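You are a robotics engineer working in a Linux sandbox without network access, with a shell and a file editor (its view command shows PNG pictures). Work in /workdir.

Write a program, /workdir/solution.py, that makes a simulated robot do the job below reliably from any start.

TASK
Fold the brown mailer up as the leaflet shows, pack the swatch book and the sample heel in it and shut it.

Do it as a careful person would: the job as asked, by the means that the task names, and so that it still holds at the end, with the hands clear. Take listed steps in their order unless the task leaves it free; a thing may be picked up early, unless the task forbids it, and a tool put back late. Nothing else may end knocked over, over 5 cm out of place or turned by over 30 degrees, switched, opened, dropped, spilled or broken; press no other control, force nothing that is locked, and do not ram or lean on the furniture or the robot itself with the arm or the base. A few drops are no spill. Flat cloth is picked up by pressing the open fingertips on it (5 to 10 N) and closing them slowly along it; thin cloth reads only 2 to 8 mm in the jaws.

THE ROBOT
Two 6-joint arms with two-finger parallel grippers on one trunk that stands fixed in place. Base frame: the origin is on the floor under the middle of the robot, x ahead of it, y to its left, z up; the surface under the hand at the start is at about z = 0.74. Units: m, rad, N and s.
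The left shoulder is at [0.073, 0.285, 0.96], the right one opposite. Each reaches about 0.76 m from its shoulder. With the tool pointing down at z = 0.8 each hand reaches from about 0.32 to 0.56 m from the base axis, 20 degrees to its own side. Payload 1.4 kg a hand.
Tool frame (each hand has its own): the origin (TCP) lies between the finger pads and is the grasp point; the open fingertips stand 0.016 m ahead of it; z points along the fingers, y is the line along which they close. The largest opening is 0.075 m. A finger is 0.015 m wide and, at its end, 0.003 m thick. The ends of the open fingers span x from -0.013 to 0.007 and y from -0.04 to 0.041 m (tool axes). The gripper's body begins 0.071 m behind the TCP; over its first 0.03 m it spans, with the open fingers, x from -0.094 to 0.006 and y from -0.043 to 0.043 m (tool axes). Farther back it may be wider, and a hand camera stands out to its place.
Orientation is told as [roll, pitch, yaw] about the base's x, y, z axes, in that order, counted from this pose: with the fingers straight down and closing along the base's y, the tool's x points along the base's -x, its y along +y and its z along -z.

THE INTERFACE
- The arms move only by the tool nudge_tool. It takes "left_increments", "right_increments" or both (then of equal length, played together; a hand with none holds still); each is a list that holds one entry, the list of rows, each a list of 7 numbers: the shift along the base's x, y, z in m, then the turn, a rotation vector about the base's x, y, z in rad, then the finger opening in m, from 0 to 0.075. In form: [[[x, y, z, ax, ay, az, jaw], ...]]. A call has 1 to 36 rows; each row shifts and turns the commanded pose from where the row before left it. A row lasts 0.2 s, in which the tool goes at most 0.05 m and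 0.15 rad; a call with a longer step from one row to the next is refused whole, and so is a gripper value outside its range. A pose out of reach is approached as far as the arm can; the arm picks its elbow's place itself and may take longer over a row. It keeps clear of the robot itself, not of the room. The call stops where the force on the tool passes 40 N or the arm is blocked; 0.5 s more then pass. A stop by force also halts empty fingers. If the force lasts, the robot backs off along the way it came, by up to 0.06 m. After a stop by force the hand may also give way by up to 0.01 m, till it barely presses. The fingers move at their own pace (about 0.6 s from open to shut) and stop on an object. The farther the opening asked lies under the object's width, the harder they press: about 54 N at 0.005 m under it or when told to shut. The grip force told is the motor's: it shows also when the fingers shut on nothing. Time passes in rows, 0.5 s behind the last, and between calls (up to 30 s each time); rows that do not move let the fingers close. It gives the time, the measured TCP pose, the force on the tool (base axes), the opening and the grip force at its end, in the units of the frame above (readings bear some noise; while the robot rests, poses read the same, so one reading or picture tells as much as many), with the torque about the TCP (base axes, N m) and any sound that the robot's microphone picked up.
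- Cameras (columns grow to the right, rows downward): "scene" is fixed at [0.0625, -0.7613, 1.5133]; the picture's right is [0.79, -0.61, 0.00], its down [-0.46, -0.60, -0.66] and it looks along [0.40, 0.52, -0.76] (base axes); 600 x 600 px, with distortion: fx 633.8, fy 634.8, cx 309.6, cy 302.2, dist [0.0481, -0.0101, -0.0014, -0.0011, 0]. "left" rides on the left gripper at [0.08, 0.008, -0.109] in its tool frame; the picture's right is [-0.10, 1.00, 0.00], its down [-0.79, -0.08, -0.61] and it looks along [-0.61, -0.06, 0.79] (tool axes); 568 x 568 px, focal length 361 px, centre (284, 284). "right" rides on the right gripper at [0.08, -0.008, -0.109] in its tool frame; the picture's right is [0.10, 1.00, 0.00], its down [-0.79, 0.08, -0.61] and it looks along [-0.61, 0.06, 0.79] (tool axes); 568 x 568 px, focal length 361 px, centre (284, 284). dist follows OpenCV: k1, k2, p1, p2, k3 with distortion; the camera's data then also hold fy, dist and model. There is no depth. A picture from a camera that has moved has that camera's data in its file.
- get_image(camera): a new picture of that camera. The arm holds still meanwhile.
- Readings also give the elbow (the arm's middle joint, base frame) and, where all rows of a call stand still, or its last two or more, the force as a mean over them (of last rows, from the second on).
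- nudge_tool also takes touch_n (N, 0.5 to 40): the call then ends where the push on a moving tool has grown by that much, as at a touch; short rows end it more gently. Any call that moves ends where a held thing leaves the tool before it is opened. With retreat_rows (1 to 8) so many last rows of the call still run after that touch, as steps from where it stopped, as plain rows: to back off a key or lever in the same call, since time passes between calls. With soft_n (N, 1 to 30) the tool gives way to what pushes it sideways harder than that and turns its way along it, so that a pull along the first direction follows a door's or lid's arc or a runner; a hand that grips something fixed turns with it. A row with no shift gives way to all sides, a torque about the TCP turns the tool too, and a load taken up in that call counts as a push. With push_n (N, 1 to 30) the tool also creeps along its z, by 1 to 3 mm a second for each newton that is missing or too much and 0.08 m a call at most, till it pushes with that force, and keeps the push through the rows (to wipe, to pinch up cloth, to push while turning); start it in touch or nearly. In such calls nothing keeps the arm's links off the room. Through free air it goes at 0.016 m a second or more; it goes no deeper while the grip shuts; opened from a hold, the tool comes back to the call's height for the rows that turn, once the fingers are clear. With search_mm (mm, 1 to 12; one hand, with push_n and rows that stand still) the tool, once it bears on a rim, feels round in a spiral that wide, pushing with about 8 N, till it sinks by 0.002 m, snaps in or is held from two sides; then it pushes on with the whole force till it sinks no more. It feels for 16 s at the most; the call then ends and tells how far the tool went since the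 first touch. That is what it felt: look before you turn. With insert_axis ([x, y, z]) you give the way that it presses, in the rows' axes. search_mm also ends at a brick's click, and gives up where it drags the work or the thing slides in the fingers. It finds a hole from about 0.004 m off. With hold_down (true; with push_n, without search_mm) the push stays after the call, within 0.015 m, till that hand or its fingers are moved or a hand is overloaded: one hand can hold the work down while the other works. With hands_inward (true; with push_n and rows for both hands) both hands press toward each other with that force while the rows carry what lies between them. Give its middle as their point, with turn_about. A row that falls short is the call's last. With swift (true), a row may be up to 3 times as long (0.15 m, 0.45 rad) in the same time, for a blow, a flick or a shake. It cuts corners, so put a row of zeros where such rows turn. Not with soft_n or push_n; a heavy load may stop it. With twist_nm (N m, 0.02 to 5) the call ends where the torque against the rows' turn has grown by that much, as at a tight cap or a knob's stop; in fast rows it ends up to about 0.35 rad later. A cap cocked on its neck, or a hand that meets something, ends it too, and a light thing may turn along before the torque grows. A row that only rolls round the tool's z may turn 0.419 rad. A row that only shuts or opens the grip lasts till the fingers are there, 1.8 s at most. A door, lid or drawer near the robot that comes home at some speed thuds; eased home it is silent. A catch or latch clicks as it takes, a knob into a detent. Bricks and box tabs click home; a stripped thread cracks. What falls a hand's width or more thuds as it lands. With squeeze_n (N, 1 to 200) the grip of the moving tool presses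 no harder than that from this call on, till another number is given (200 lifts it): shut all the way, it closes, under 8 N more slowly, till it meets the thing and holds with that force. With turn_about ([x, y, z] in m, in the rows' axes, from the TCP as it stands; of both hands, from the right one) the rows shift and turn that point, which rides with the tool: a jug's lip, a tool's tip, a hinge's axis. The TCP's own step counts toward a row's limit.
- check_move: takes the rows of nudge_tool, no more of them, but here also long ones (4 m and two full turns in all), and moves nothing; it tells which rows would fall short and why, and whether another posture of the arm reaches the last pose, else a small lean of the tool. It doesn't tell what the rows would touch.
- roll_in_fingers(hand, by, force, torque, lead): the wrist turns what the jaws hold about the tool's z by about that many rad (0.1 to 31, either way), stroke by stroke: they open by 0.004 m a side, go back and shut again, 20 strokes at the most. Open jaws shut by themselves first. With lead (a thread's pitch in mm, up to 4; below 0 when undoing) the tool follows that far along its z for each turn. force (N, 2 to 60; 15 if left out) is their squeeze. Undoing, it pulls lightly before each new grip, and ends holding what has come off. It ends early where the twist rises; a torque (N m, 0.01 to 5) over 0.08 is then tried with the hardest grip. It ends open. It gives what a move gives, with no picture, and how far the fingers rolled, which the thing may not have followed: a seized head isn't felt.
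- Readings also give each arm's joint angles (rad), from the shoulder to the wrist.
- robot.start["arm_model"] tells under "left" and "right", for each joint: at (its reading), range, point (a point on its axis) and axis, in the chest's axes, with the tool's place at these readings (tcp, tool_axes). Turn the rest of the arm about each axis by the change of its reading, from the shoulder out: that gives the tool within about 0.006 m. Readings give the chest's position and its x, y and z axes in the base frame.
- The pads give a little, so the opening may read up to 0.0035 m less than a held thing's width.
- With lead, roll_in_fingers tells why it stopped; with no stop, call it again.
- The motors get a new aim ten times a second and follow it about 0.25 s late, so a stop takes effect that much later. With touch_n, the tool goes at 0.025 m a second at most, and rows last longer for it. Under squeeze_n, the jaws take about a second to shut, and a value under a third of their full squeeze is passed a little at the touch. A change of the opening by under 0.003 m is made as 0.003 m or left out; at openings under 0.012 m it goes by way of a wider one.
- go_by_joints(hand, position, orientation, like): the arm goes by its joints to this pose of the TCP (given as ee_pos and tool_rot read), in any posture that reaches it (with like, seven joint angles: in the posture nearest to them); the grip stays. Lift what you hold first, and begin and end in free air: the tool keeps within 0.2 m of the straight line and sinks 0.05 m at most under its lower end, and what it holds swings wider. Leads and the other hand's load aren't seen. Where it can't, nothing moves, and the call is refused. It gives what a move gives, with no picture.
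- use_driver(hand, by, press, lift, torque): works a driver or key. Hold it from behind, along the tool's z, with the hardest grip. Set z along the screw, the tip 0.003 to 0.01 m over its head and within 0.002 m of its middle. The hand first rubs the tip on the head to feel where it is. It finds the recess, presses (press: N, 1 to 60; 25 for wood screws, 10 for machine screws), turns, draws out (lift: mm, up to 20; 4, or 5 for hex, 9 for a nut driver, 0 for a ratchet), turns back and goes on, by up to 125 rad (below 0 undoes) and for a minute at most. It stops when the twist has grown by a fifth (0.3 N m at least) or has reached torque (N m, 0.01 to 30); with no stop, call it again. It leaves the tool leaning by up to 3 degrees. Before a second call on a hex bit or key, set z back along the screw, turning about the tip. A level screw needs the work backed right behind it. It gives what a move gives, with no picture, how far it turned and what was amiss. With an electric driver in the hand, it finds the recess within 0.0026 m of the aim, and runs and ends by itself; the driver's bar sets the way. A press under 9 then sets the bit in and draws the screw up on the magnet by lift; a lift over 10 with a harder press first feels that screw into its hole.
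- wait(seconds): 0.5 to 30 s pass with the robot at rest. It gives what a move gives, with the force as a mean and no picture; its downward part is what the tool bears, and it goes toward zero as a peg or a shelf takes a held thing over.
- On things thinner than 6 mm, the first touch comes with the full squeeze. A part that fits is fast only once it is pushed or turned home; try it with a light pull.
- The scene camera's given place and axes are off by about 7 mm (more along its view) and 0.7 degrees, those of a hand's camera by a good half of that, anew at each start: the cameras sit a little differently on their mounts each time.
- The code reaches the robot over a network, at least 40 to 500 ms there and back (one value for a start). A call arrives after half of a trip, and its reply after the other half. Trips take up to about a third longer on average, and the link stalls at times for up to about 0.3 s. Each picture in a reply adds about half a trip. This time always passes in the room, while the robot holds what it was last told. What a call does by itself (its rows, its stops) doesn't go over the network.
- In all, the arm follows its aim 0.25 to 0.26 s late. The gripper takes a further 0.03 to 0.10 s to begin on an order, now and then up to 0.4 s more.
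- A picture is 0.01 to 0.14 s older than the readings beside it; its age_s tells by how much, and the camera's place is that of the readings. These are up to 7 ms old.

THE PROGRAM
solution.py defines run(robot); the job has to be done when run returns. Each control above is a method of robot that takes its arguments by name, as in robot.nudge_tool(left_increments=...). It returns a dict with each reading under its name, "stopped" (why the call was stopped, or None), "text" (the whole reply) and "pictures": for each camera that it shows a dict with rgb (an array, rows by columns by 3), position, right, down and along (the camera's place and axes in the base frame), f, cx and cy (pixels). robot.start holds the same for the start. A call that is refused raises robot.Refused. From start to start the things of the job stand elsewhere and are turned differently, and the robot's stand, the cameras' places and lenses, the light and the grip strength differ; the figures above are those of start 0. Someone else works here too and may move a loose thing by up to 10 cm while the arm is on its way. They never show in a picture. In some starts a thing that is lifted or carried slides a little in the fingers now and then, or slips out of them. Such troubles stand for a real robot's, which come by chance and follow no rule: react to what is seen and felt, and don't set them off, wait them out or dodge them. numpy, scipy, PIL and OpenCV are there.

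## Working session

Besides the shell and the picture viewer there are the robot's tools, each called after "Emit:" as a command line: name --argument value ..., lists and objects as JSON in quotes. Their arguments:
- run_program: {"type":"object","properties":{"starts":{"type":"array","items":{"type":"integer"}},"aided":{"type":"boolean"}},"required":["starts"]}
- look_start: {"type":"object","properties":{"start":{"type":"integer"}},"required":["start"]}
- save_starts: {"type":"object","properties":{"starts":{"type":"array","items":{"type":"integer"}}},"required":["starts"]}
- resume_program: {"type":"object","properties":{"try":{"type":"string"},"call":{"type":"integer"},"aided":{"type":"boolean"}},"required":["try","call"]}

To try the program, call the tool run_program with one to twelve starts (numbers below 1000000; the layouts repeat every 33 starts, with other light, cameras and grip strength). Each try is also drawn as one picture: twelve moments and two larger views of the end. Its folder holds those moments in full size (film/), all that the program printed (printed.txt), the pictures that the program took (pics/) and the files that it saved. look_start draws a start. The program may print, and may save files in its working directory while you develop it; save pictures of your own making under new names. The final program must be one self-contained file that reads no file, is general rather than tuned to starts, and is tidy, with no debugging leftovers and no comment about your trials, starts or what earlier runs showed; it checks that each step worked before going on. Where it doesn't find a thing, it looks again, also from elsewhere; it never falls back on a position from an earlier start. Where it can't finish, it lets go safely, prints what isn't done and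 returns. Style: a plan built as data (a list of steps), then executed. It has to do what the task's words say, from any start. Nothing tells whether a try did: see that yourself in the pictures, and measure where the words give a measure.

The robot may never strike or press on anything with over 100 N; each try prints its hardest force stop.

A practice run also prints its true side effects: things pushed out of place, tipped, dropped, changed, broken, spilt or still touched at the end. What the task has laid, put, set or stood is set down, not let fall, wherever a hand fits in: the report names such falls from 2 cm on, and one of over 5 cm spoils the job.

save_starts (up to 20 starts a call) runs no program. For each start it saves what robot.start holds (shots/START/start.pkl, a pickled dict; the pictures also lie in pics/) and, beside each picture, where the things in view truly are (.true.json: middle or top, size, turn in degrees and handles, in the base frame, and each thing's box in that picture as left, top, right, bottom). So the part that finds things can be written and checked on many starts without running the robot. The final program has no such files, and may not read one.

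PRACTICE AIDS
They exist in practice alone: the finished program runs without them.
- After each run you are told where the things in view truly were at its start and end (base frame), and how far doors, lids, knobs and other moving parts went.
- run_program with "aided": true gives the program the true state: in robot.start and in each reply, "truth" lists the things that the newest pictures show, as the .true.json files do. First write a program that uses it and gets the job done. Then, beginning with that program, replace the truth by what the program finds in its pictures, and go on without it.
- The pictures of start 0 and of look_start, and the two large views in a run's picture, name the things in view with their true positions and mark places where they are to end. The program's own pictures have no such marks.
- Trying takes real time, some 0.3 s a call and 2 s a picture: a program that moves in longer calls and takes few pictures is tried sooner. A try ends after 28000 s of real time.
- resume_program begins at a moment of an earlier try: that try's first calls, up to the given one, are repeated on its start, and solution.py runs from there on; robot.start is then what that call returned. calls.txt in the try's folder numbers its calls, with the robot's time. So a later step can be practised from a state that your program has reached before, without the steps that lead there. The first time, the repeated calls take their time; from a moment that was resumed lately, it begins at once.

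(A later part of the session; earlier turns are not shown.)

View /workdir/pics/all0.png

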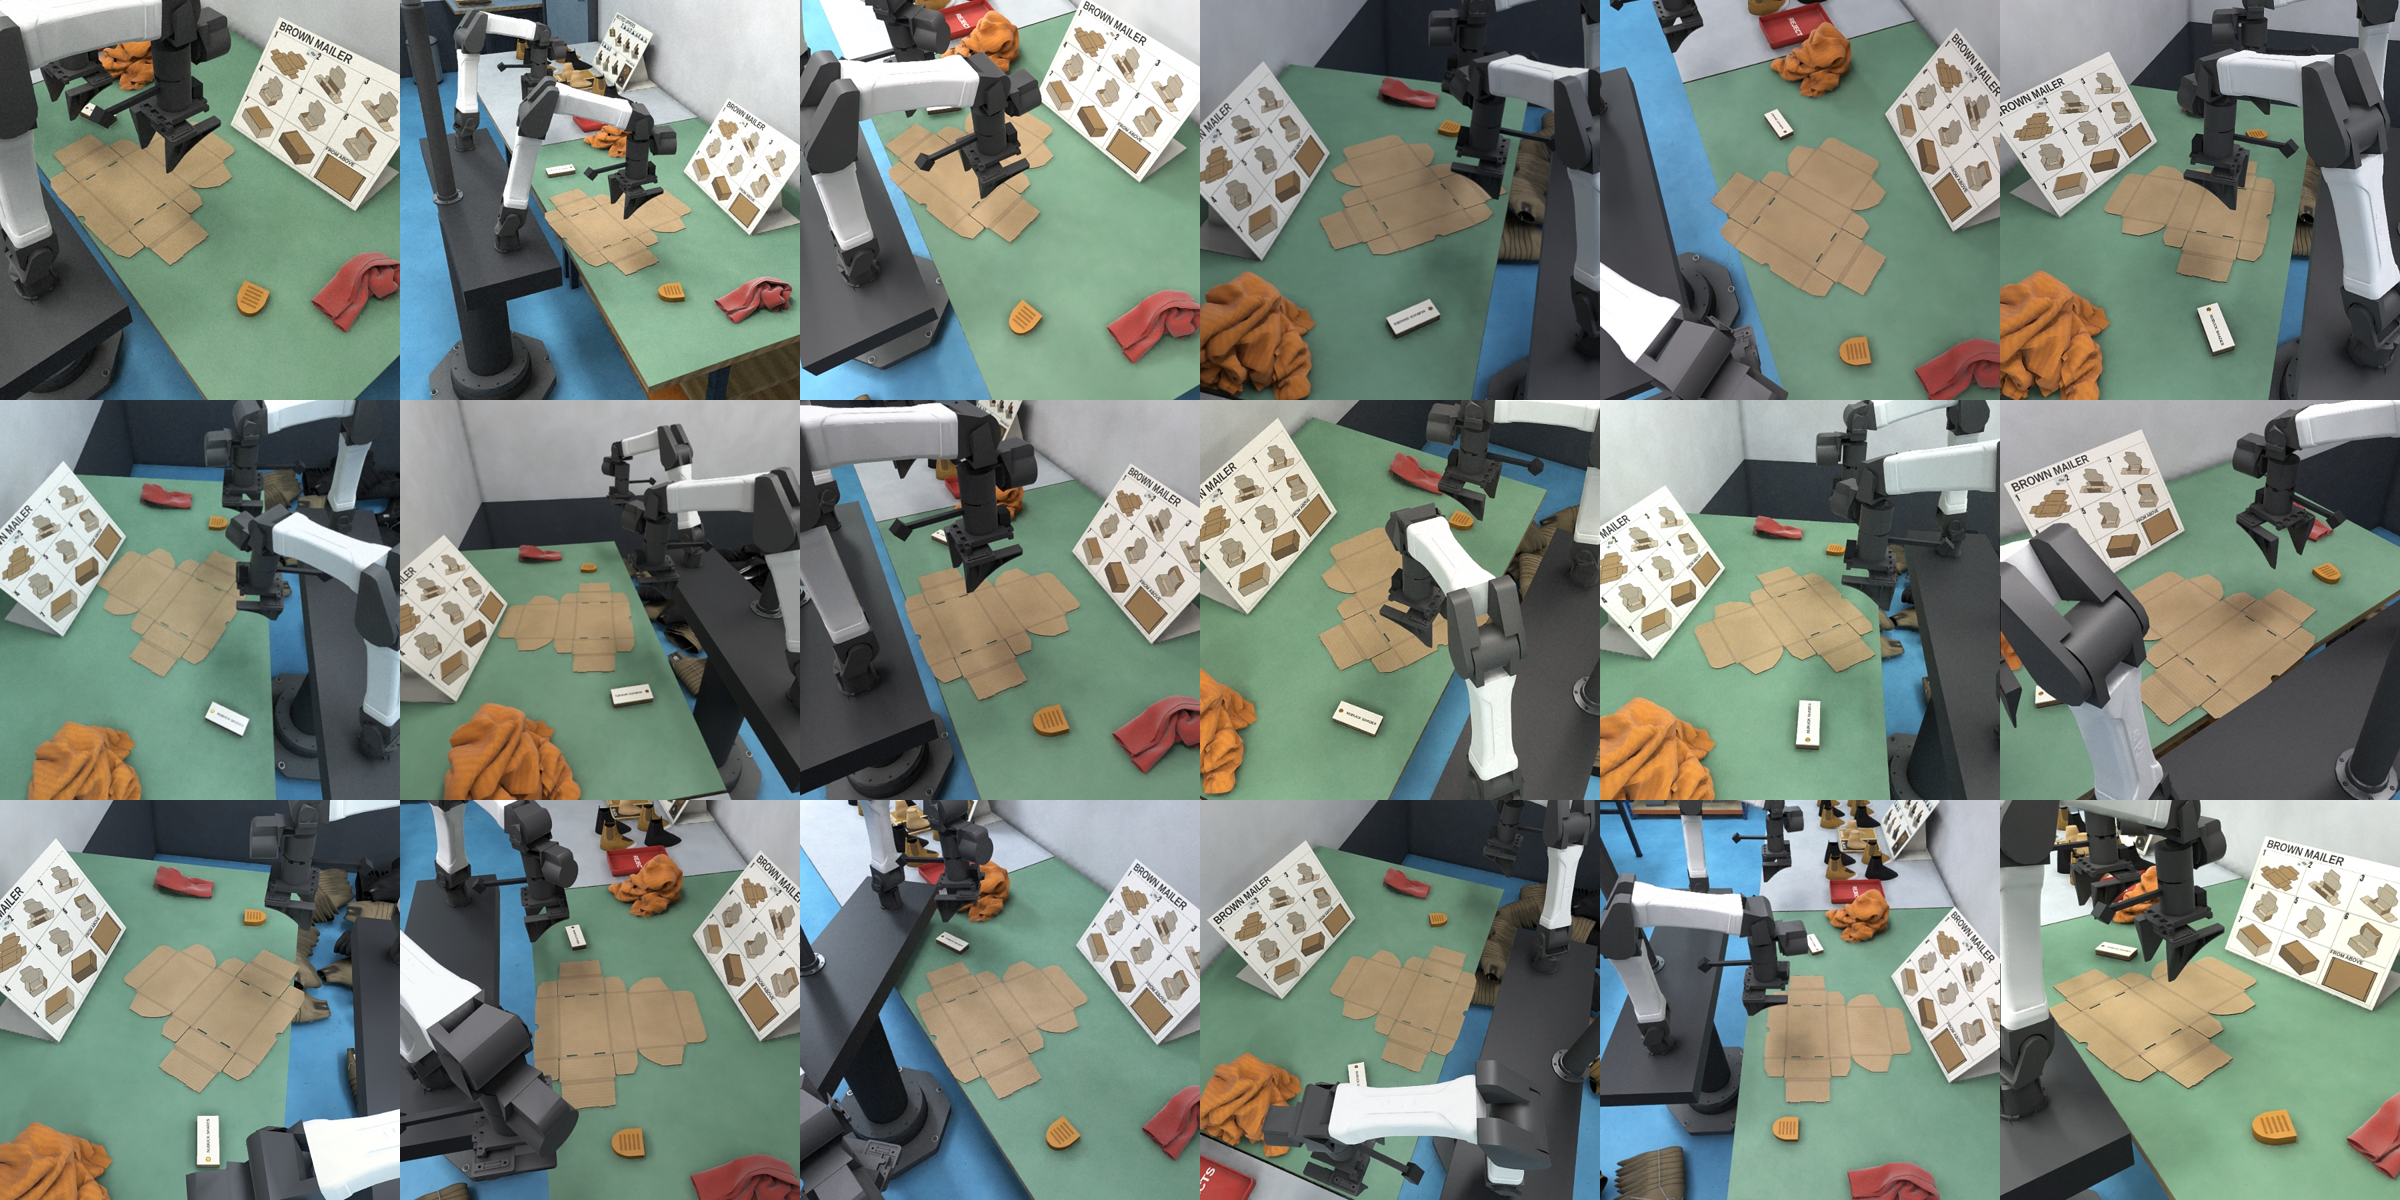

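View /workdir/pics/all1.png

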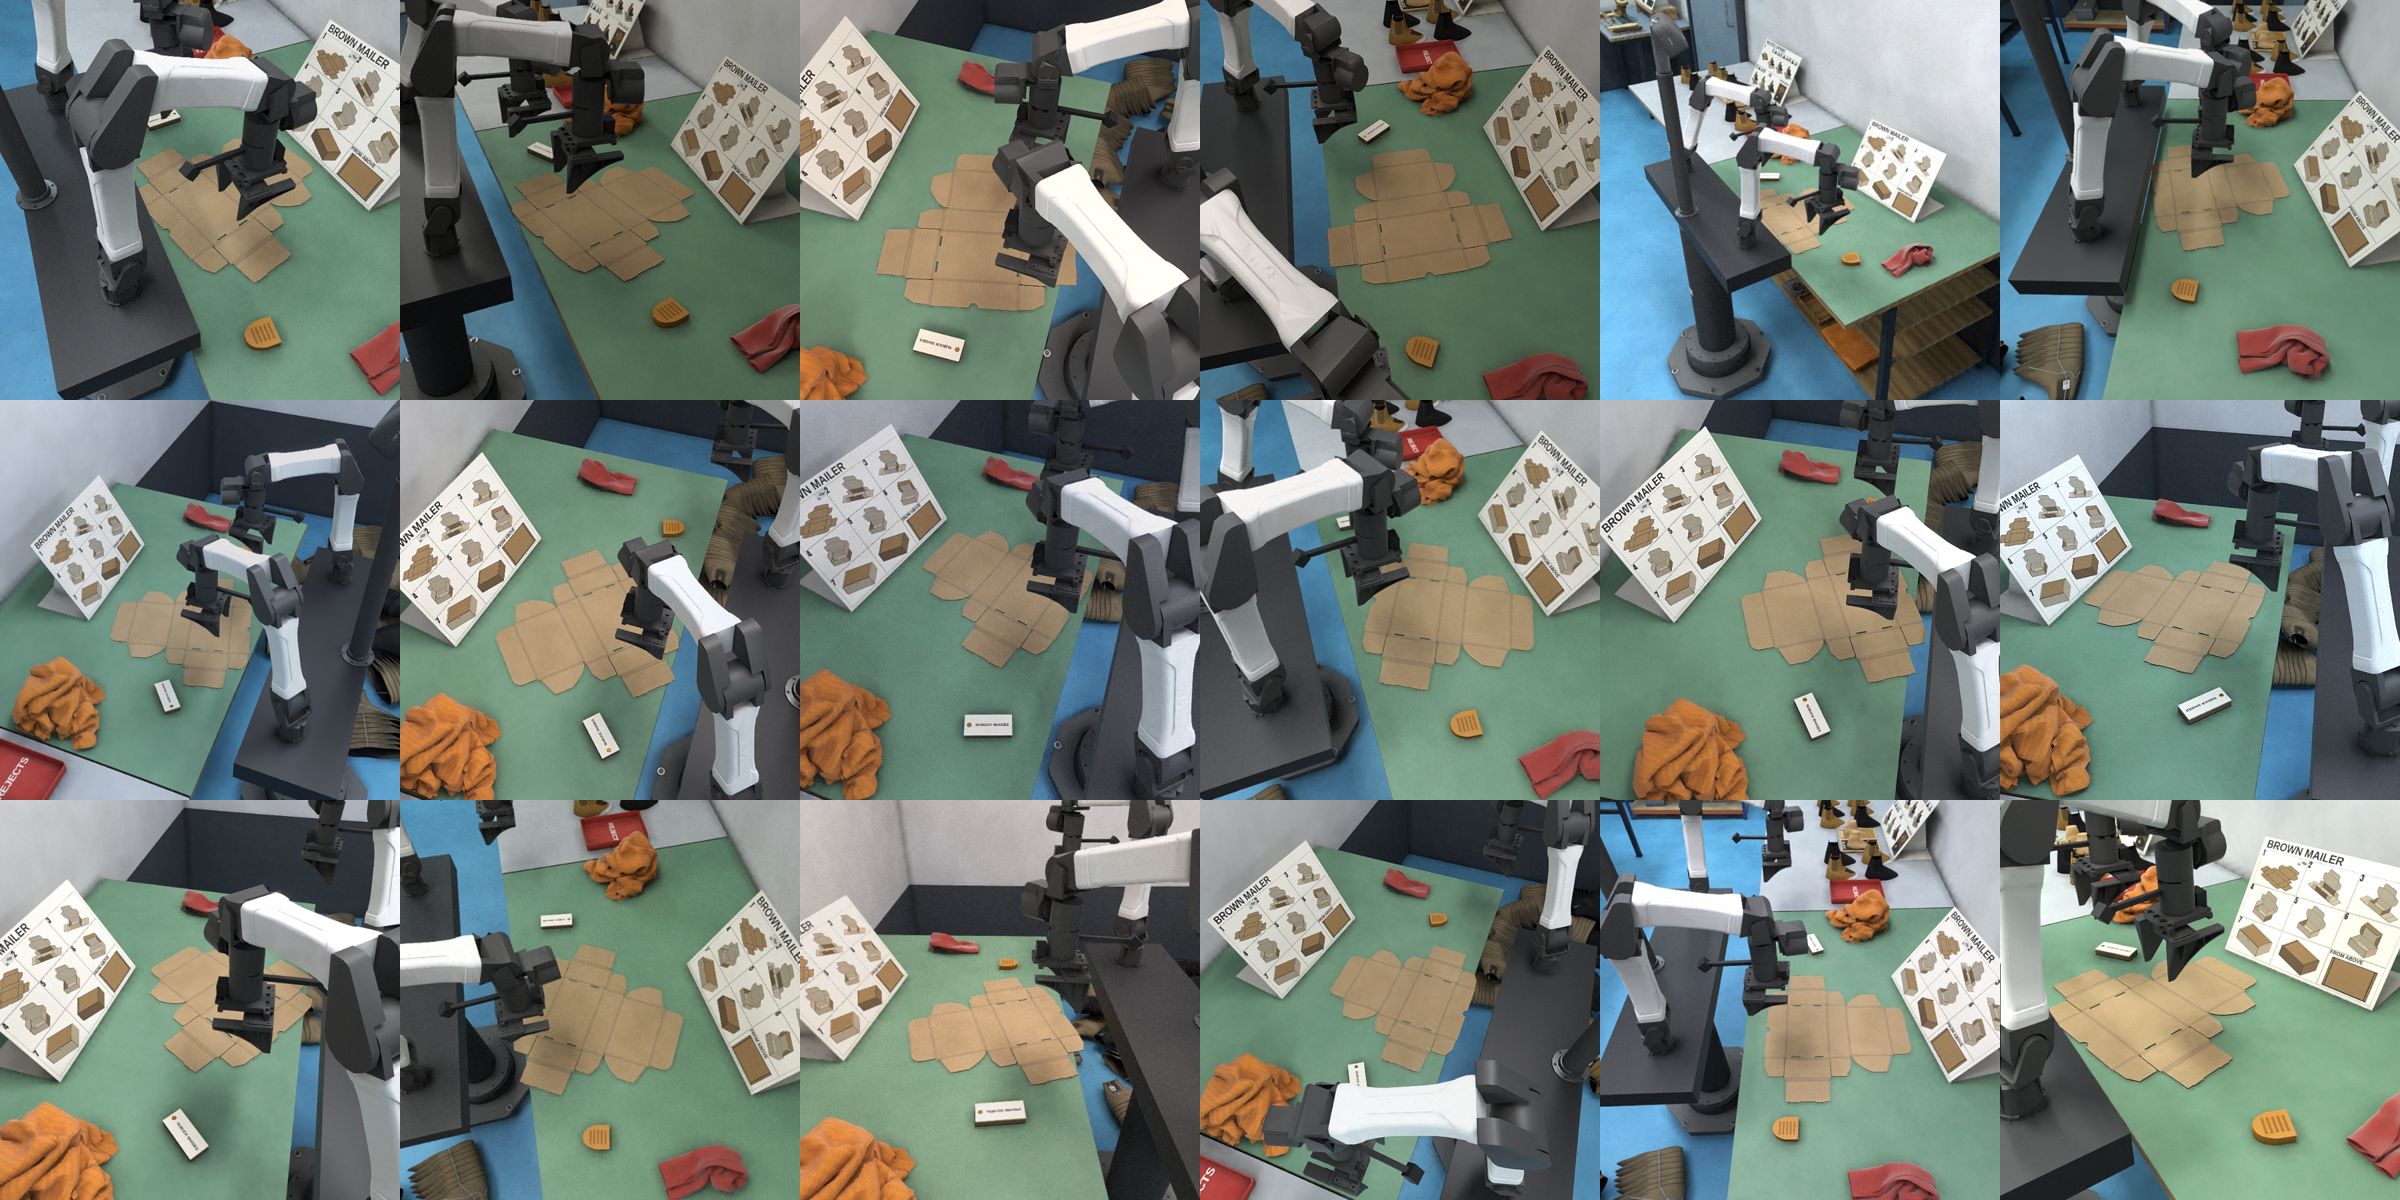

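```bash
cd /workdir; python3 -c "
from PIL import Image
im=Image.open('shots/17/pics/000_scene.png').crop((350,20,600,320)).resize((1250,1500),Image.LANCZOS); im.save('pics/leaf.png')
"
python3 -c "
import json
T={}
for s in [7,13,16]:
  for c in ['scene','left','right']:
    for t in json.load(open(f'shots/{s}/pics/000_{c}.true.json'))['things']: T[(s,t['name'])]=t
for k in sorted(T):
    t=dict(T[k]); t.pop('box',None); print(k[0],t)
"
```

```text
7 {'name': 'brown mailer', 'centre': [0.437, -0.184, 0.741], 'size': [0.206, 0.128, 0.003], 'yaw': -98.0, 'tilt': 0, 'foot_top_z': [0.74, 0.743]}
7 {'name': 'brown mailer back wall', 'centre': [0.531, -0.197, 0.741], 'moves': 'turns', 'axis': [-0.14, -0.99, 0.0], 'pivot': [0.5, -0.193, 0.741], 'now': -0.0, 'shut_open': [90.0, 0.0]}
7 {'name': 'brown mailer front wall', 'centre': [0.342, -0.171, 0.741], 'moves': 'turns', 'axis': [0.14, 0.99, 0.0], 'pivot': [0.373, -0.176, 0.741], 'now': 0.0, 'shut_open': [90.0, 0.0]}
7 {'name': 'brown mailer inside', 'top': [0.441, -0.185, 0.743], 'size': [0.162, 0.101], 'yaw': -98.0}
7 {'name': 'brown mailer left back ear', 'centre': [0.547, -0.07, 0.741], 'handles': [[0.547, -0.046, 0.741]], 'moves': 'turns', 'axis': [0.99, -0.14, 0.0], 'pivot': [0.546, -0.099, 0.741], 'now': 0.0, 'shut_open': [90.0, 0.0]}
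7 {'name': 'brown mailer left front ear', 'centre': [0.361, -0.044, 0.741], 'handles': [[0.368, -0.022, 0.741]], 'moves': 'turns', 'axis': [0.99, -0.14, 0.0], 'pivot': [0.355, -0.072, 0.741], 'now': -0.0, 'shut_open': [90.0, 0.0]}
7 {'name': 'brown mailer left inner wall', 'centre': [0.464, 0.018, 0.741], 'handles': [[0.468, 0.041, 0.741]], 'moves': 'turns', 'axis': [0.99, -0.14, 0.0], 'pivot': [0.46, -0.013, 0.741], 'now': 0.0, 'shut_open': [90.0, 0.0]}
7 {'name': 'brown mailer left outer wall', 'centre': [0.455, -0.051, 0.741], 'moves': 'turns', 'axis': [0.99, -0.14, 0.0], 'pivot': [0.451, -0.082, 0.741], 'now': 0.0, 'shut_open': [90.0, 0.0]}
7 {'name': 'brown mailer left wall top', 'centre': [0.46, -0.016, 0.741], 'moves': 'turns', 'axis': [0.99, -0.14, 0.0], 'pivot': [0.459, -0.02, 0.741], 'now': 0.0, 'shut_open': [90.0, 0.0]}
7 {'name': 'brown mailer right back ear', 'centre': [0.512, -0.325, 0.741], 'handles': [[0.505, -0.347, 0.741]], 'moves': 'turns', 'axis': [-0.99, 0.14, 0.0], 'pivot': [0.518, -0.296, 0.741], 'now': 0.0, 'shut_open': [90.0, 0.0]}
7 {'name': 'brown mailer right front ear', 'centre': [0.326, -0.299, 0.741], 'handles': [[0.326, -0.323, 0.741]], 'moves': 'turns', 'axis': [-0.99, 0.14, 0.0], 'pivot': [0.328, -0.27, 0.741], 'now': -0.0, 'shut_open': [90.0, 0.0]}
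7 {'name': 'brown mailer right inner wall', 'centre': [0.409, -0.387, 0.741], 'handles': [[0.406, -0.41, 0.741]], 'moves': 'turns', 'axis': [-0.99, 0.14, 0.0], 'pivot': [0.413, -0.356, 0.741], 'now': 0.0, 'shut_open': [90.0, 0.0]}
7 {'name': 'brown mailer right outer wall', 'centre': [0.418, -0.318, 0.741], 'moves': 'turns', 'axis': [-0.99, 0.14, 0.0], 'pivot': [0.423, -0.287, 0.741], 'now': 0.0, 'shut_open': [90.0, 0.0]}
7 {'name': 'brown mailer right wall top', 'centre': [0.413, -0.353, 0.741], 'moves': 'turns', 'axis': [-0.99, 0.14, 0.0], 'pivot': [0.414, -0.349, 0.741], 'now': 0.0, 'shut_open': [90.0, 0.0]}
7 {'name': 'sample heel', 'centre': [0.412, -0.53, 0.748], 'size': [0.064, 0.056, 0.017], 'yaw': -20.0, 'tilt': 0, 'foot_top_z': [0.74, 0.757]}
7 {'name': 'swatch book', 'centre': [0.385, 0.15, 0.748], 'size': [0.1, 0.044, 0.017], 'yaw': 1.0, 'tilt': 0, 'foot_top_z': [0.74, 0.757]}
13 {'name': 'brown mailer', 'centre': [0.369, -0.129, 0.741], 'size': [0.206, 0.128, 0.003], 'yaw': -94.0, 'tilt': 0, 'foot_top_z': [0.74, 0.743]}
13 {'name': 'brown mailer back wall', 'centre': [0.464, -0.136, 0.741], 'moves': 'turns', 'axis': [-0.08, -1.0, 0.0], 'pivot': [0.432, -0.134, 0.741], 'now': -0.0, 'shut_open': [90.0, 0.0]}
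13 {'name': 'brown mailer front wall', 'centre': [0.274, -0.122, 0.741], 'moves': 'turns', 'axis': [0.08, 1.0, 0.0], 'pivot': [0.305, -0.124, 0.741], 'now': 0.0, 'shut_open': [90.0, 0.0]}
13 {'name': 'brown mailer inside', 'top': [0.373, -0.129, 0.743], 'size': [0.162, 0.101], 'yaw': -94.0}
13 {'name': 'brown mailer left back ear', 'centre': [0.472, -0.008, 0.741], 'handles': [[0.47, 0.016, 0.741]], 'moves': 'turns', 'axis': [1.0, -0.08, 0.0], 'pivot': [0.472, -0.037, 0.741], 'now': 0.0, 'shut_open': [90.0, 0.0]}
13 {'name': 'brown mailer left front ear', 'centre': [0.284, 0.006, 0.741], 'handles': [[0.29, 0.029, 0.741]], 'moves': 'turns', 'axis': [1.0, -0.08, 0.0], 'pivot': [0.28, -0.022, 0.741], 'now': -0.0, 'shut_open': [90.0, 0.0]}
13 {'name': 'brown mailer left inner wall', 'centre': [0.384, 0.075, 0.741], 'handles': [[0.386, 0.098, 0.741]], 'moves': 'turns', 'axis': [1.0, -0.08, 0.0], 'pivot': [0.382, 0.044, 0.741], 'now': 0.0, 'shut_open': [90.0, 0.0]}
13 {'name': 'brown mailer left lid wing', 'centre': [0.568, -0.028, 0.741], 'handles': [[0.583, -0.007, 0.741]], 'moves': 'turns', 'axis': [1.0, -0.08, 0.0], 'pivot': [0.563, -0.051, 0.741], 'now': 0.0, 'shut_open': [90.0, 0.0]}
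13 {'name': 'brown mailer left outer wall', 'centre': [0.379, 0.006, 0.741], 'moves': 'turns', 'axis': [1.0, -0.08, 0.0], 'pivot': [0.376, -0.026, 0.741], 'now': 0.0, 'shut_open': [90.0, 0.0]}
13 {'name': 'brown mailer left wall top', 'centre': [0.381, 0.04, 0.741], 'moves': 'turns', 'axis': [1.0, -0.08, 0.0], 'pivot': [0.381, 0.037, 0.741], 'now': 0.0, 'shut_open': [90.0, 0.0]}
13 {'name': 'brown mailer right front ear', 'centre': [0.265, -0.25, 0.741], 'handles': [[0.267, -0.274, 0.741]], 'moves': 'turns', 'axis': [-1.0, 0.08, 0.0], 'pivot': [0.265, -0.221, 0.741], 'now': -0.0, 'shut_open': [90.0, 0.0]}
13 {'name': 'brown mailer right inner wall', 'centre': [0.353, -0.333, 0.741], 'handles': [[0.352, -0.356, 0.741]], 'moves': 'turns', 'axis': [-1.0, 0.08, 0.0], 'pivot': [0.356, -0.302, 0.741], 'now': 0.0, 'shut_open': [90.0, 0.0]}
13 {'name': 'brown mailer right outer wall', 'centre': [0.359, -0.264, 0.741], 'moves': 'turns', 'axis': [-1.0, 0.08, 0.0], 'pivot': [0.361, -0.232, 0.741], 'now': 0.0, 'shut_open': [90.0, 0.0]}
13 {'name': 'brown mailer right wall top', 'centre': [0.356, -0.298, 0.741], 'moves': 'turns', 'axis': [-1.0, 0.08, 0.0], 'pivot': [0.356, -0.295, 0.741], 'now': 0.0, 'shut_open': [90.0, 0.0]}
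13 {'name': 'sample heel', 'centre': [0.416, -0.458, 0.748], 'size': [0.064, 0.056, 0.017], 'yaw': -6.0, 'tilt': 0, 'foot_top_z': [0.74, 0.757]}
13 {'name': 'swatch book', 'centre': [0.388, 0.209, 0.748], 'size': [0.1, 0.044, 0.017], 'yaw': -84.0, 'tilt': 0, 'foot_top_z': [0.74, 0.757]}
16 {'name': 'brown mailer', 'centre': [0.443, -0.18, 0.741], 'size': [0.206, 0.128, 0.003], 'yaw': -91.0, 'tilt': 0, 'foot_top_z': [0.74, 0.743]}
16 {'name': 'brown mailer back wall', 'centre': [0.538, -0.182, 0.741], 'moves': 'turns', 'axis': [-0.02, -1.0, 0.0], 'pivot': [0.507, -0.181, 0.741], 'now': -0.0, 'shut_open': [90.0, 0.0]}
16 {'name': 'brown mailer front wall', 'centre': [0.347, -0.178, 0.741], 'moves': 'turns', 'axis': [0.02, 1.0, 0.0], 'pivot': [0.379, -0.178, 0.741], 'now': 0.0, 'shut_open': [90.0, 0.0]}
16 {'name': 'brown mailer inside', 'top': [0.447, -0.18, 0.743], 'size': [0.162, 0.101], 'yaw': -91.0}
16 {'name': 'brown mailer left back ear', 'centre': [0.54, -0.053, 0.741], 'handles': [[0.536, -0.03, 0.741]], 'moves': 'turns', 'axis': [1.0, -0.02, 0.0], 'pivot': [0.541, -0.082, 0.741], 'now': 0.0, 'shut_open': [90.0, 0.0]}
16 {'name': 'brown mailer left front ear', 'centre': [0.351, -0.049, 0.741], 'handles': [[0.356, -0.026, 0.741]], 'moves': 'turns', 'axis': [1.0, -0.02, 0.0], 'pivot': [0.349, -0.078, 0.741], 'now': -0.0, 'shut_open': [90.0, 0.0]}
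16 {'name': 'brown mailer left inner wall', 'centre': [0.447, 0.024, 0.741], 'handles': [[0.448, 0.048, 0.741]], 'moves': 'turns', 'axis': [1.0, -0.02, 0.0], 'pivot': [0.447, -0.007, 0.741], 'now': 0.0, 'shut_open': [90.0, 0.0]}
16 {'name': 'brown mailer left outer wall', 'centre': [0.446, -0.045, 0.741], 'moves': 'turns', 'axis': [1.0, -0.02, 0.0], 'pivot': [0.445, -0.076, 0.741], 'now': 0.0, 'shut_open': [90.0, 0.0]}
16 {'name': 'brown mailer left wall top', 'centre': [0.446, -0.01, 0.741], 'moves': 'turns', 'axis': [1.0, -0.02, 0.0], 'pivot': [0.446, -0.013, 0.741], 'now': 0.0, 'shut_open': [90.0, 0.0]}
16 {'name': 'brown mailer right back ear', 'centre': [0.534, -0.31, 0.741], 'handles': [[0.529, -0.334, 0.741]], 'moves': 'turns', 'axis': [-1.0, 0.02, 0.0], 'pivot': [0.536, -0.282, 0.741], 'now': 0.0, 'shut_open': [90.0, 0.0]}
16 {'name': 'brown mailer right front ear', 'centre': [0.345, -0.306, 0.741], 'handles': [[0.349, -0.33, 0.741]], 'moves': 'turns', 'axis': [-1.0, 0.02, 0.0], 'pivot': [0.344, -0.277, 0.741], 'now': -0.0, 'shut_open': [90.0, 0.0]}
16 {'name': 'brown mailer right inner wall', 'centre': [0.438, -0.384, 0.741], 'handles': [[0.437, -0.407, 0.741]], 'moves': 'turns', 'axis': [-1.0, 0.02, 0.0], 'pivot': [0.439, -0.353, 0.741], 'now': 0.0, 'shut_open': [90.0, 0.0]}
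16 {'name': 'brown mailer right outer wall', 'centre': [0.439, -0.315, 0.741], 'moves': 'turns', 'axis': [-1.0, 0.02, 0.0], 'pivot': [0.44, -0.283, 0.741], 'now': 0.0, 'shut_open': [90.0, 0.0]}
16 {'name': 'brown mailer right wall top', 'centre': [0.439, -0.35, 0.741], 'moves': 'turns', 'axis': [-1.0, 0.02, 0.0], 'pivot': [0.439, -0.346, 0.741], 'now': 0.0, 'shut_open': [90.0, 0.0]}
16 {'name': 'sample heel', 'centre': [0.379, -0.487, 0.748], 'size': [0.064, 0.056, 0.017], 'yaw': -2.0, 'tilt': 0, 'foot_top_z': [0.74, 0.757]}
16 {'name': 'swatch book', 'centre': [0.476, 0.216, 0.748], 'size': [0.1, 0.044, 0.017], 'yaw': 109.0, 'tilt': 0, 'foot_top_z': [0.74, 0.757]}
```

View /workdir/pics/leaf.png

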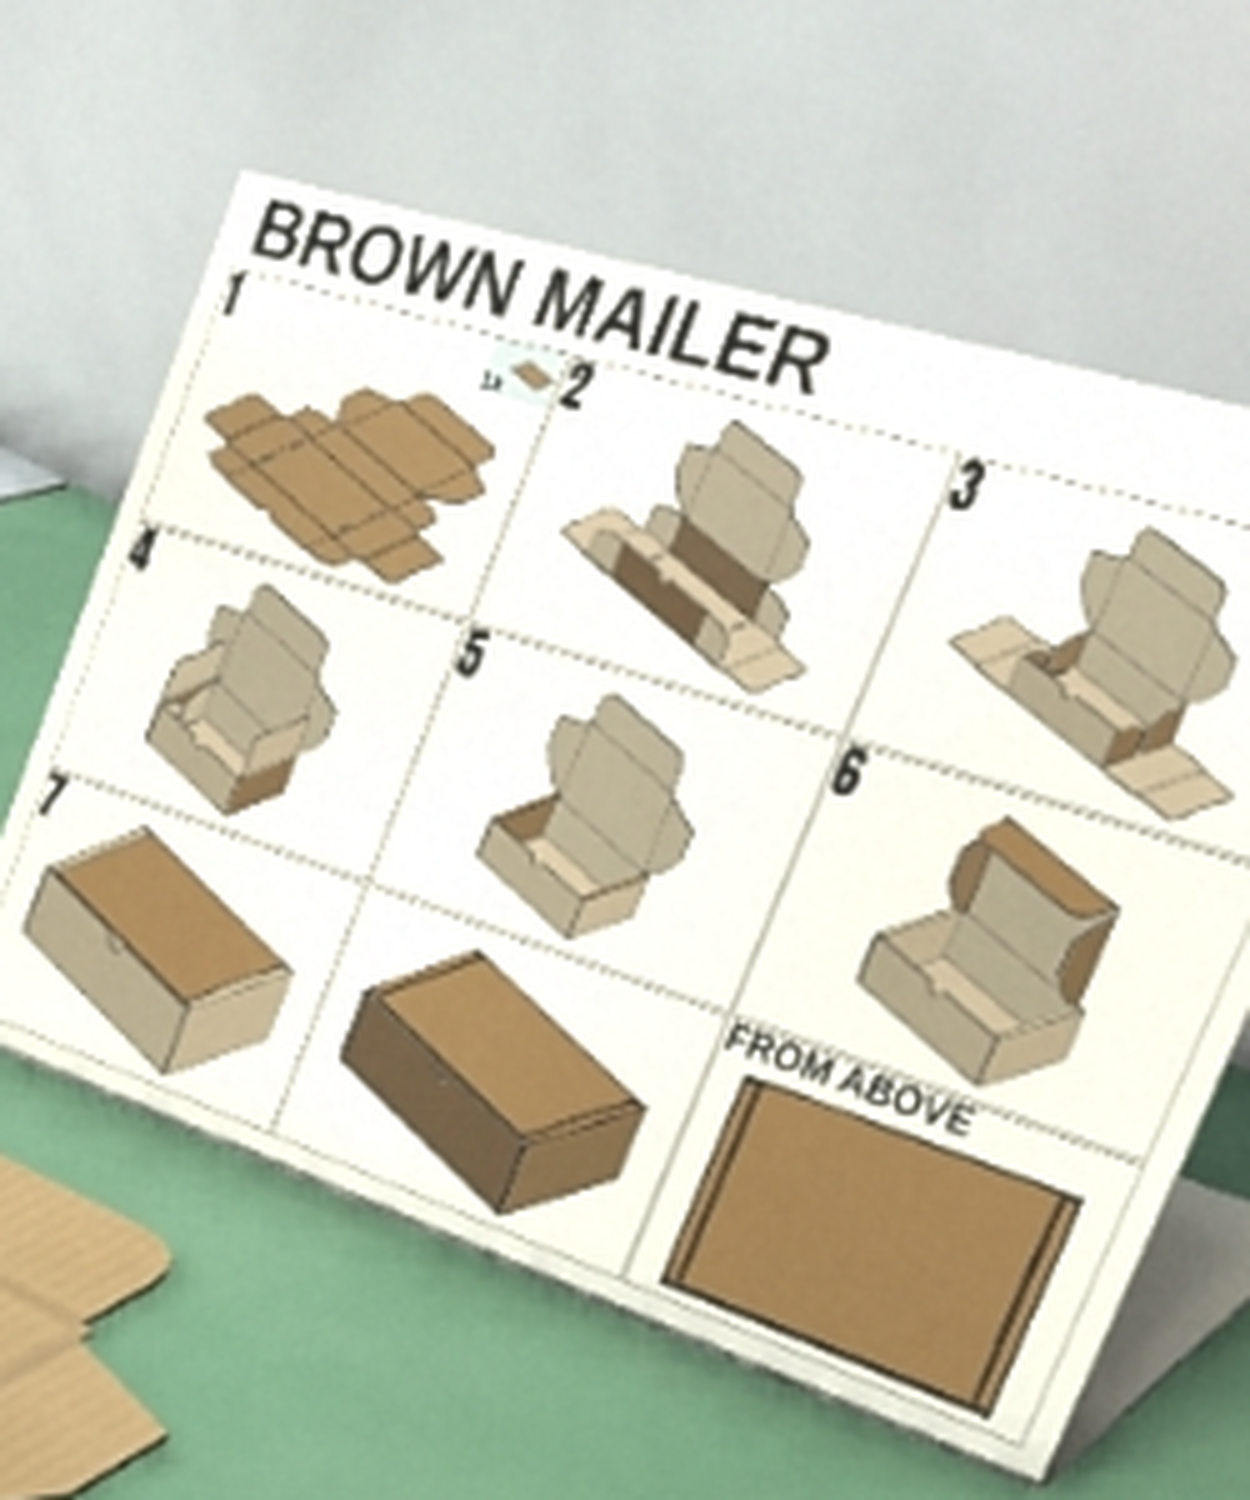

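```bash
cd /workdir; cat > solution.py <<'EOF'
import numpy as np, time, json, os, sys
def show(tag, r):
    print('---', tag, 'keys', [k for k in r.keys()], 'pics', list(r.get('pictures', {}).keys()))
    print(r['text'])
def run(robot):
    print(os.getcwd(), os.listdir('.'), sys.version, dir(robot))
    print(json.dumps(robot.start.get('truth'))[:300])
    z = [0,0,0,0,0,0,0.075]
    r = robot.nudge_tool(right_increments=[[z]*3]); show('still', r)
    r = robot.nudge_tool(right_increments=[[z]*3]); show('still', r)
    r = robot.nudge_tool(right_increments=[[[0.02,0,-0.02,0,0,0,0.075]]*5]); show('move', r)
    for i in range(3):
        r = robot.nudge_tool(right_increments=[[z]*3]); print(r['clock'], r['right_ee_pos'], r['right_tool_rot'], r['right_force'])
    for i in range(6):
        r = robot.nudge_tool(right_increments=[[[0,0,0.002,0,0,0,0.075]]]); print(r['clock'], r['right_ee_pos'], r['right_tool_rot'], r['right_force'])
    for i in range(6):
        r = robot.nudge_tool(right_increments=[[[0,0.002,0,0,0,0,0.075]]]); print(r['clock'], r['right_ee_pos'], r['right_tool_rot'], r['right_force'])
    for i in range(6):
        r = robot.nudge_tool(right_increments=[[[0,-0.002,0,0,0,0,0.075]]]); print(r['clock'], r['right_ee_pos'], r['right_tool_rot'], r['right_force'])
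    r = robot.check_move(right_increments=[[[0.5,0,0,0,0,0,0.075]]]); show('check', r)
    r = robot.get_image(camera='right'); show('img', r)
    print(json.dumps(r.get('truth')))
    r = robot.wait(seconds=0.5); show('wait', r)
    r = robot.go_by_joints(hand='left', position=[0.3,0.3,1.0], orientation=[0,0,0]); show('gbj', r)
    r = robot.get_image(camera='scene'); show('img', r)
    print(json.dumps(r.get('truth')))
EOF
```

```text
(no output)
```

Emit:
run_program --starts '[0]' --aided true

```text
start 0: the program ran to its end; ended at 35 s after 29 calls; force stops 0; side effects: none; picture: runs/003_start0/film.png
truly, at the start (base frame, m): brown mailer middle [0.33, -0.109, 0.741], turned -84.0 degrees; swatch book middle [0.415, 0.182, 0.748], turned -70.0 degrees; brown mailer inside top [0.334, -0.109, 0.743], turned -84.0 degrees; sample heel middle [0.379, -0.516, 0.748], turned 25.0 degrees; brown mailer left outer wall middle [0.315, 0.025, 0.741], turned to 0.0 degrees (shut 90.0, open 0.0); brown mailer left wall top middle [0.311, 0.059, 0.741], turned to 0.0 degrees (shut 90.0, open 0.0); brown mailer left front ear middle [0.222, 0.008, 0.741], turned to -0.0 degrees (shut 90.0, open 0.0); brown mailer left inner wall middle [0.307, 0.094, 0.741], turned to 0.0 degrees (shut 90.0, open 0.0); brown mailer left back ear middle [0.409, 0.029, 0.741], turned to 0.0 degrees (shut 90.0, open 0.0); brown mailer front wall middle [0.235, -0.12, 0.741], turned to 0.0 degrees (shut 90.0, open 0.0); brown mailer right wall top middle [0.349, -0.278, 0.741], turned to 0.0 degrees (shut 90.0, open 0.0); brown mailer right inner wall middle [0.353, -0.312, 0.741], turned to 0.0 degrees (shut 90.0, open 0.0); brown mailer back wall middle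 [0.425, -0.099, 0.741], turned to -0.0 degrees (shut 90.0, open 0.0); brown mailer right outer wall middle [0.345, -0.243, 0.741], turned to 0.0 degrees (shut 90.0, open 0.0); brown mailer right front ear middle [0.251, -0.248, 0.741], turned to -0.0 degrees (shut 90.0, open 0.0); brown mailer right back ear middle [0.438, -0.227, 0.741], turned to 0.0 degrees (shut 90.0, open 0.0)
truly, at the end (base frame, m): brown mailer middle [0.33, -0.109, 0.741], turned -84.0 degrees; swatch book middle [0.415, 0.182, 0.748], turned -70.0 degrees; brown mailer inside top [0.334, -0.109, 0.743], turned -84.0 degrees; sample heel middle [0.379, -0.516, 0.748], turned 25.0 degrees; brown mailer right back ear middle [0.438, -0.227, 0.741], turned to 0.0 degrees (shut 90.0, open 0.0); brown mailer right inner wall middle [0.353, -0.312, 0.741], turned to 0.0 degrees (shut 90.0, open 0.0); brown mailer right wall top middle [0.349, -0.278, 0.741], turned to 0.0 degrees (shut 90.0, open 0.0); brown mailer right outer wall middle [0.345, -0.243, 0.741], turned to 0.0 degrees (shut 90.0, open 0.0); brown mailer right lid wing middle [0.532, -0.203, 0.741], turned to 0.0 degrees (shut 90.0, open 0.0); brown mailer right front ear middle [0.251, -0.248, 0.741], turned to -0.0 degrees (shut 90.0, open 0.0); brown mailer back wall middle [0.425, -0.099, 0.741], turned to -0.0 degrees (shut 90.0, open 0.0); brown mailer lid middle [0.518, -0.088, 0.741], turned to 0.0 degrees (shut 90.0, open 0.0); brown mailer front wall middle [0.235, -0.12, 0.741], turned to 0.0 degrees (shut 90.0, open 0.0); brown mailer left inner wall middle [0.307, 0.094, 0.741], turned to 0.0 degrees (shut 90.0, open 0.0); brown mailer tuck flap middle [0.608, -0.078, 0.741], turned to -0.0 degrees (shut 90.0, open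 0.0); brown mailer left wall top middle [0.311, 0.059, 0.741], turned to 0.0 degrees (shut 90.0, open 0.0)
truly, parts that move: brown mailer left outer wall turns from 90 (shut) to 0 (open) degrees: 0 at the start, 0 to 0 on the way, 0 at the end; brown mailer left wall top turns from 90 (shut) to 0 (open) degrees: 0 at the start, 0 to 0 on the way, 0 at the end; brown mailer left front ear turns from 90 (shut) to 0 (open) degrees: -0 at the start, -0 to -0 on the way, -0 at the end; brown mailer left inner wall turns from 90 (shut) to 0 (open) degrees: 0 at the start, 0 to 0 on the way, 0 at the end; brown mailer left back ear turns from 90 (shut) to 0 (open) degrees: 0 at the start, 0 to 0 on the way, 0 at the end; brown mailer front wall turns from 90 (shut) to 0 (open) degrees: 0 at the start, 0 to 0 on the way, 0 at the end; brown mailer right wall top turns from 90 (shut) to 0 (open) degrees: 0 at the start, 0 to 0 on the way, 0 at the end; brown mailer right inner wall turns from 90 (shut) to 0 (open) degrees: 0 at the start, 0 to 0 on the way, 0 at the end
ame": "brown mailer right back ear", "centre": [0.438, -0.227, 0.741], "handles": [[0.437, -0.25, 0.741]], "moves": "turns", "axis": [-0.99, -0.11, 0.0], "pivot": [0.437, -0.198, 0.741], "now": 0.0, "shut_open": [90.0, 0.0]}, {"name": "brown mailer right inner wall", "centre": [0.353, -0.312, 0.741], "handles": [[0.355, -0.335, 0.741]], "moves": "turns", "axis": [-0.99, -0.11, 0.0], "pivot": [0.349, -0.281, 0.741], "now": 0.0, "shut_open": [90.0, 0.0]}, {"name": "brown mailer right wall top", "centre": [0.349, -0.278, 0.741], "moves": "turns", "axis": [-0.99, -0.11, 0.0], "pivot": [0.348, -0.275, 0.741], "now": 0.0, "shut_open": [90.0, 0.0]}, {"name": "brown mailer right outer wall", "centre": [0.345, -0.243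, 0.741], "moves": "turns", "axis": [-0.99, -0.11, 0.0], "pivot": [0.341, -0.212, 0.741], "now": 0.0, "shut_open": [90.0, 0.0]}, {"name": "brown mailer right lid wing", "centre": [0.532, -0.203, 0.741], "handles": [[0.548, -0.224, 0.741]], "moves": "turns", "axis": [-0.99, -0.11, 0.0], "pivot": [0.527, -0.18, 0.741], "now": 0.0, "shut_open": [90.0, 0.0]}, {"name": "brown mailer right front ear", "centre": [0.251, -0.248, 0.741], "handles": [[0.257, -0.27, 0.741]], "moves": "turns", "axis": [-0.99, -0.11, 0.0], "pivot": [0.245, -0.219, 0.741], "now": -0.0, "shut_open": [90.0, 0.0]}, {"name": "brown mailer back wall", "centre": [0.425, -0.099, 0.741], "moves": "turns", "axis": [0.11, -0.99, 0.0], "pivot": [0.394, -0.102, 0.741], "now": -0.0, "shut_open": [90.0, 0.0]}, {"name": "brown mailer lid", "centre": [0.518, -0.088, 0.741], "moves": "turns", "axis": [0.11, -0.99, 0.0], "pivot": [0.456, -0.095, 0.741], "now": 0.0, "shut_open": [90.0, 0.0]}, {"name": "brown mailer front wall", "centre": [0.235, -0.12, 0.741], "moves": "turns", "axis": [-0.11, 0.99, 0.0], "pivot": [0.266, -0.116, 0.741], "now": 0.0, "shut_open": [90.0, 0.0]}, {"name": "brown mailer left inner wall", "centre": [0.307, 0.094, 0.741], "handles": [[0.305, 0.117, 0.741]], "moves": "turns", "axis": [0.99, 0.11, 0.0], "pivot": [0.311, 0.063, 0.741], "now": 0.0, "shut_open": [90.0, 0.0]}, {"name": "brown mailer tuck flap", "centre": [0.608, -0.078, 0.741], "handles": [[0.628, -0.076, 0.741]], "moves": "turns", "axis": [0.11, -0.99, 0.0], "pivot": [0.58, -0.081, 0.741], "now": -0.0, "shut_open": [90.0, 0.0]}, {"name": "brown mailer left wall top", "centre": [0.311, 0.059, 0.741], "moves": "turns", "axis": [0.99, 0.11, 0.0], "pivot": [0.311, 0.056, 0.741], "now": 0.0, "shut_open": [90.0, 0.0]}]
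```

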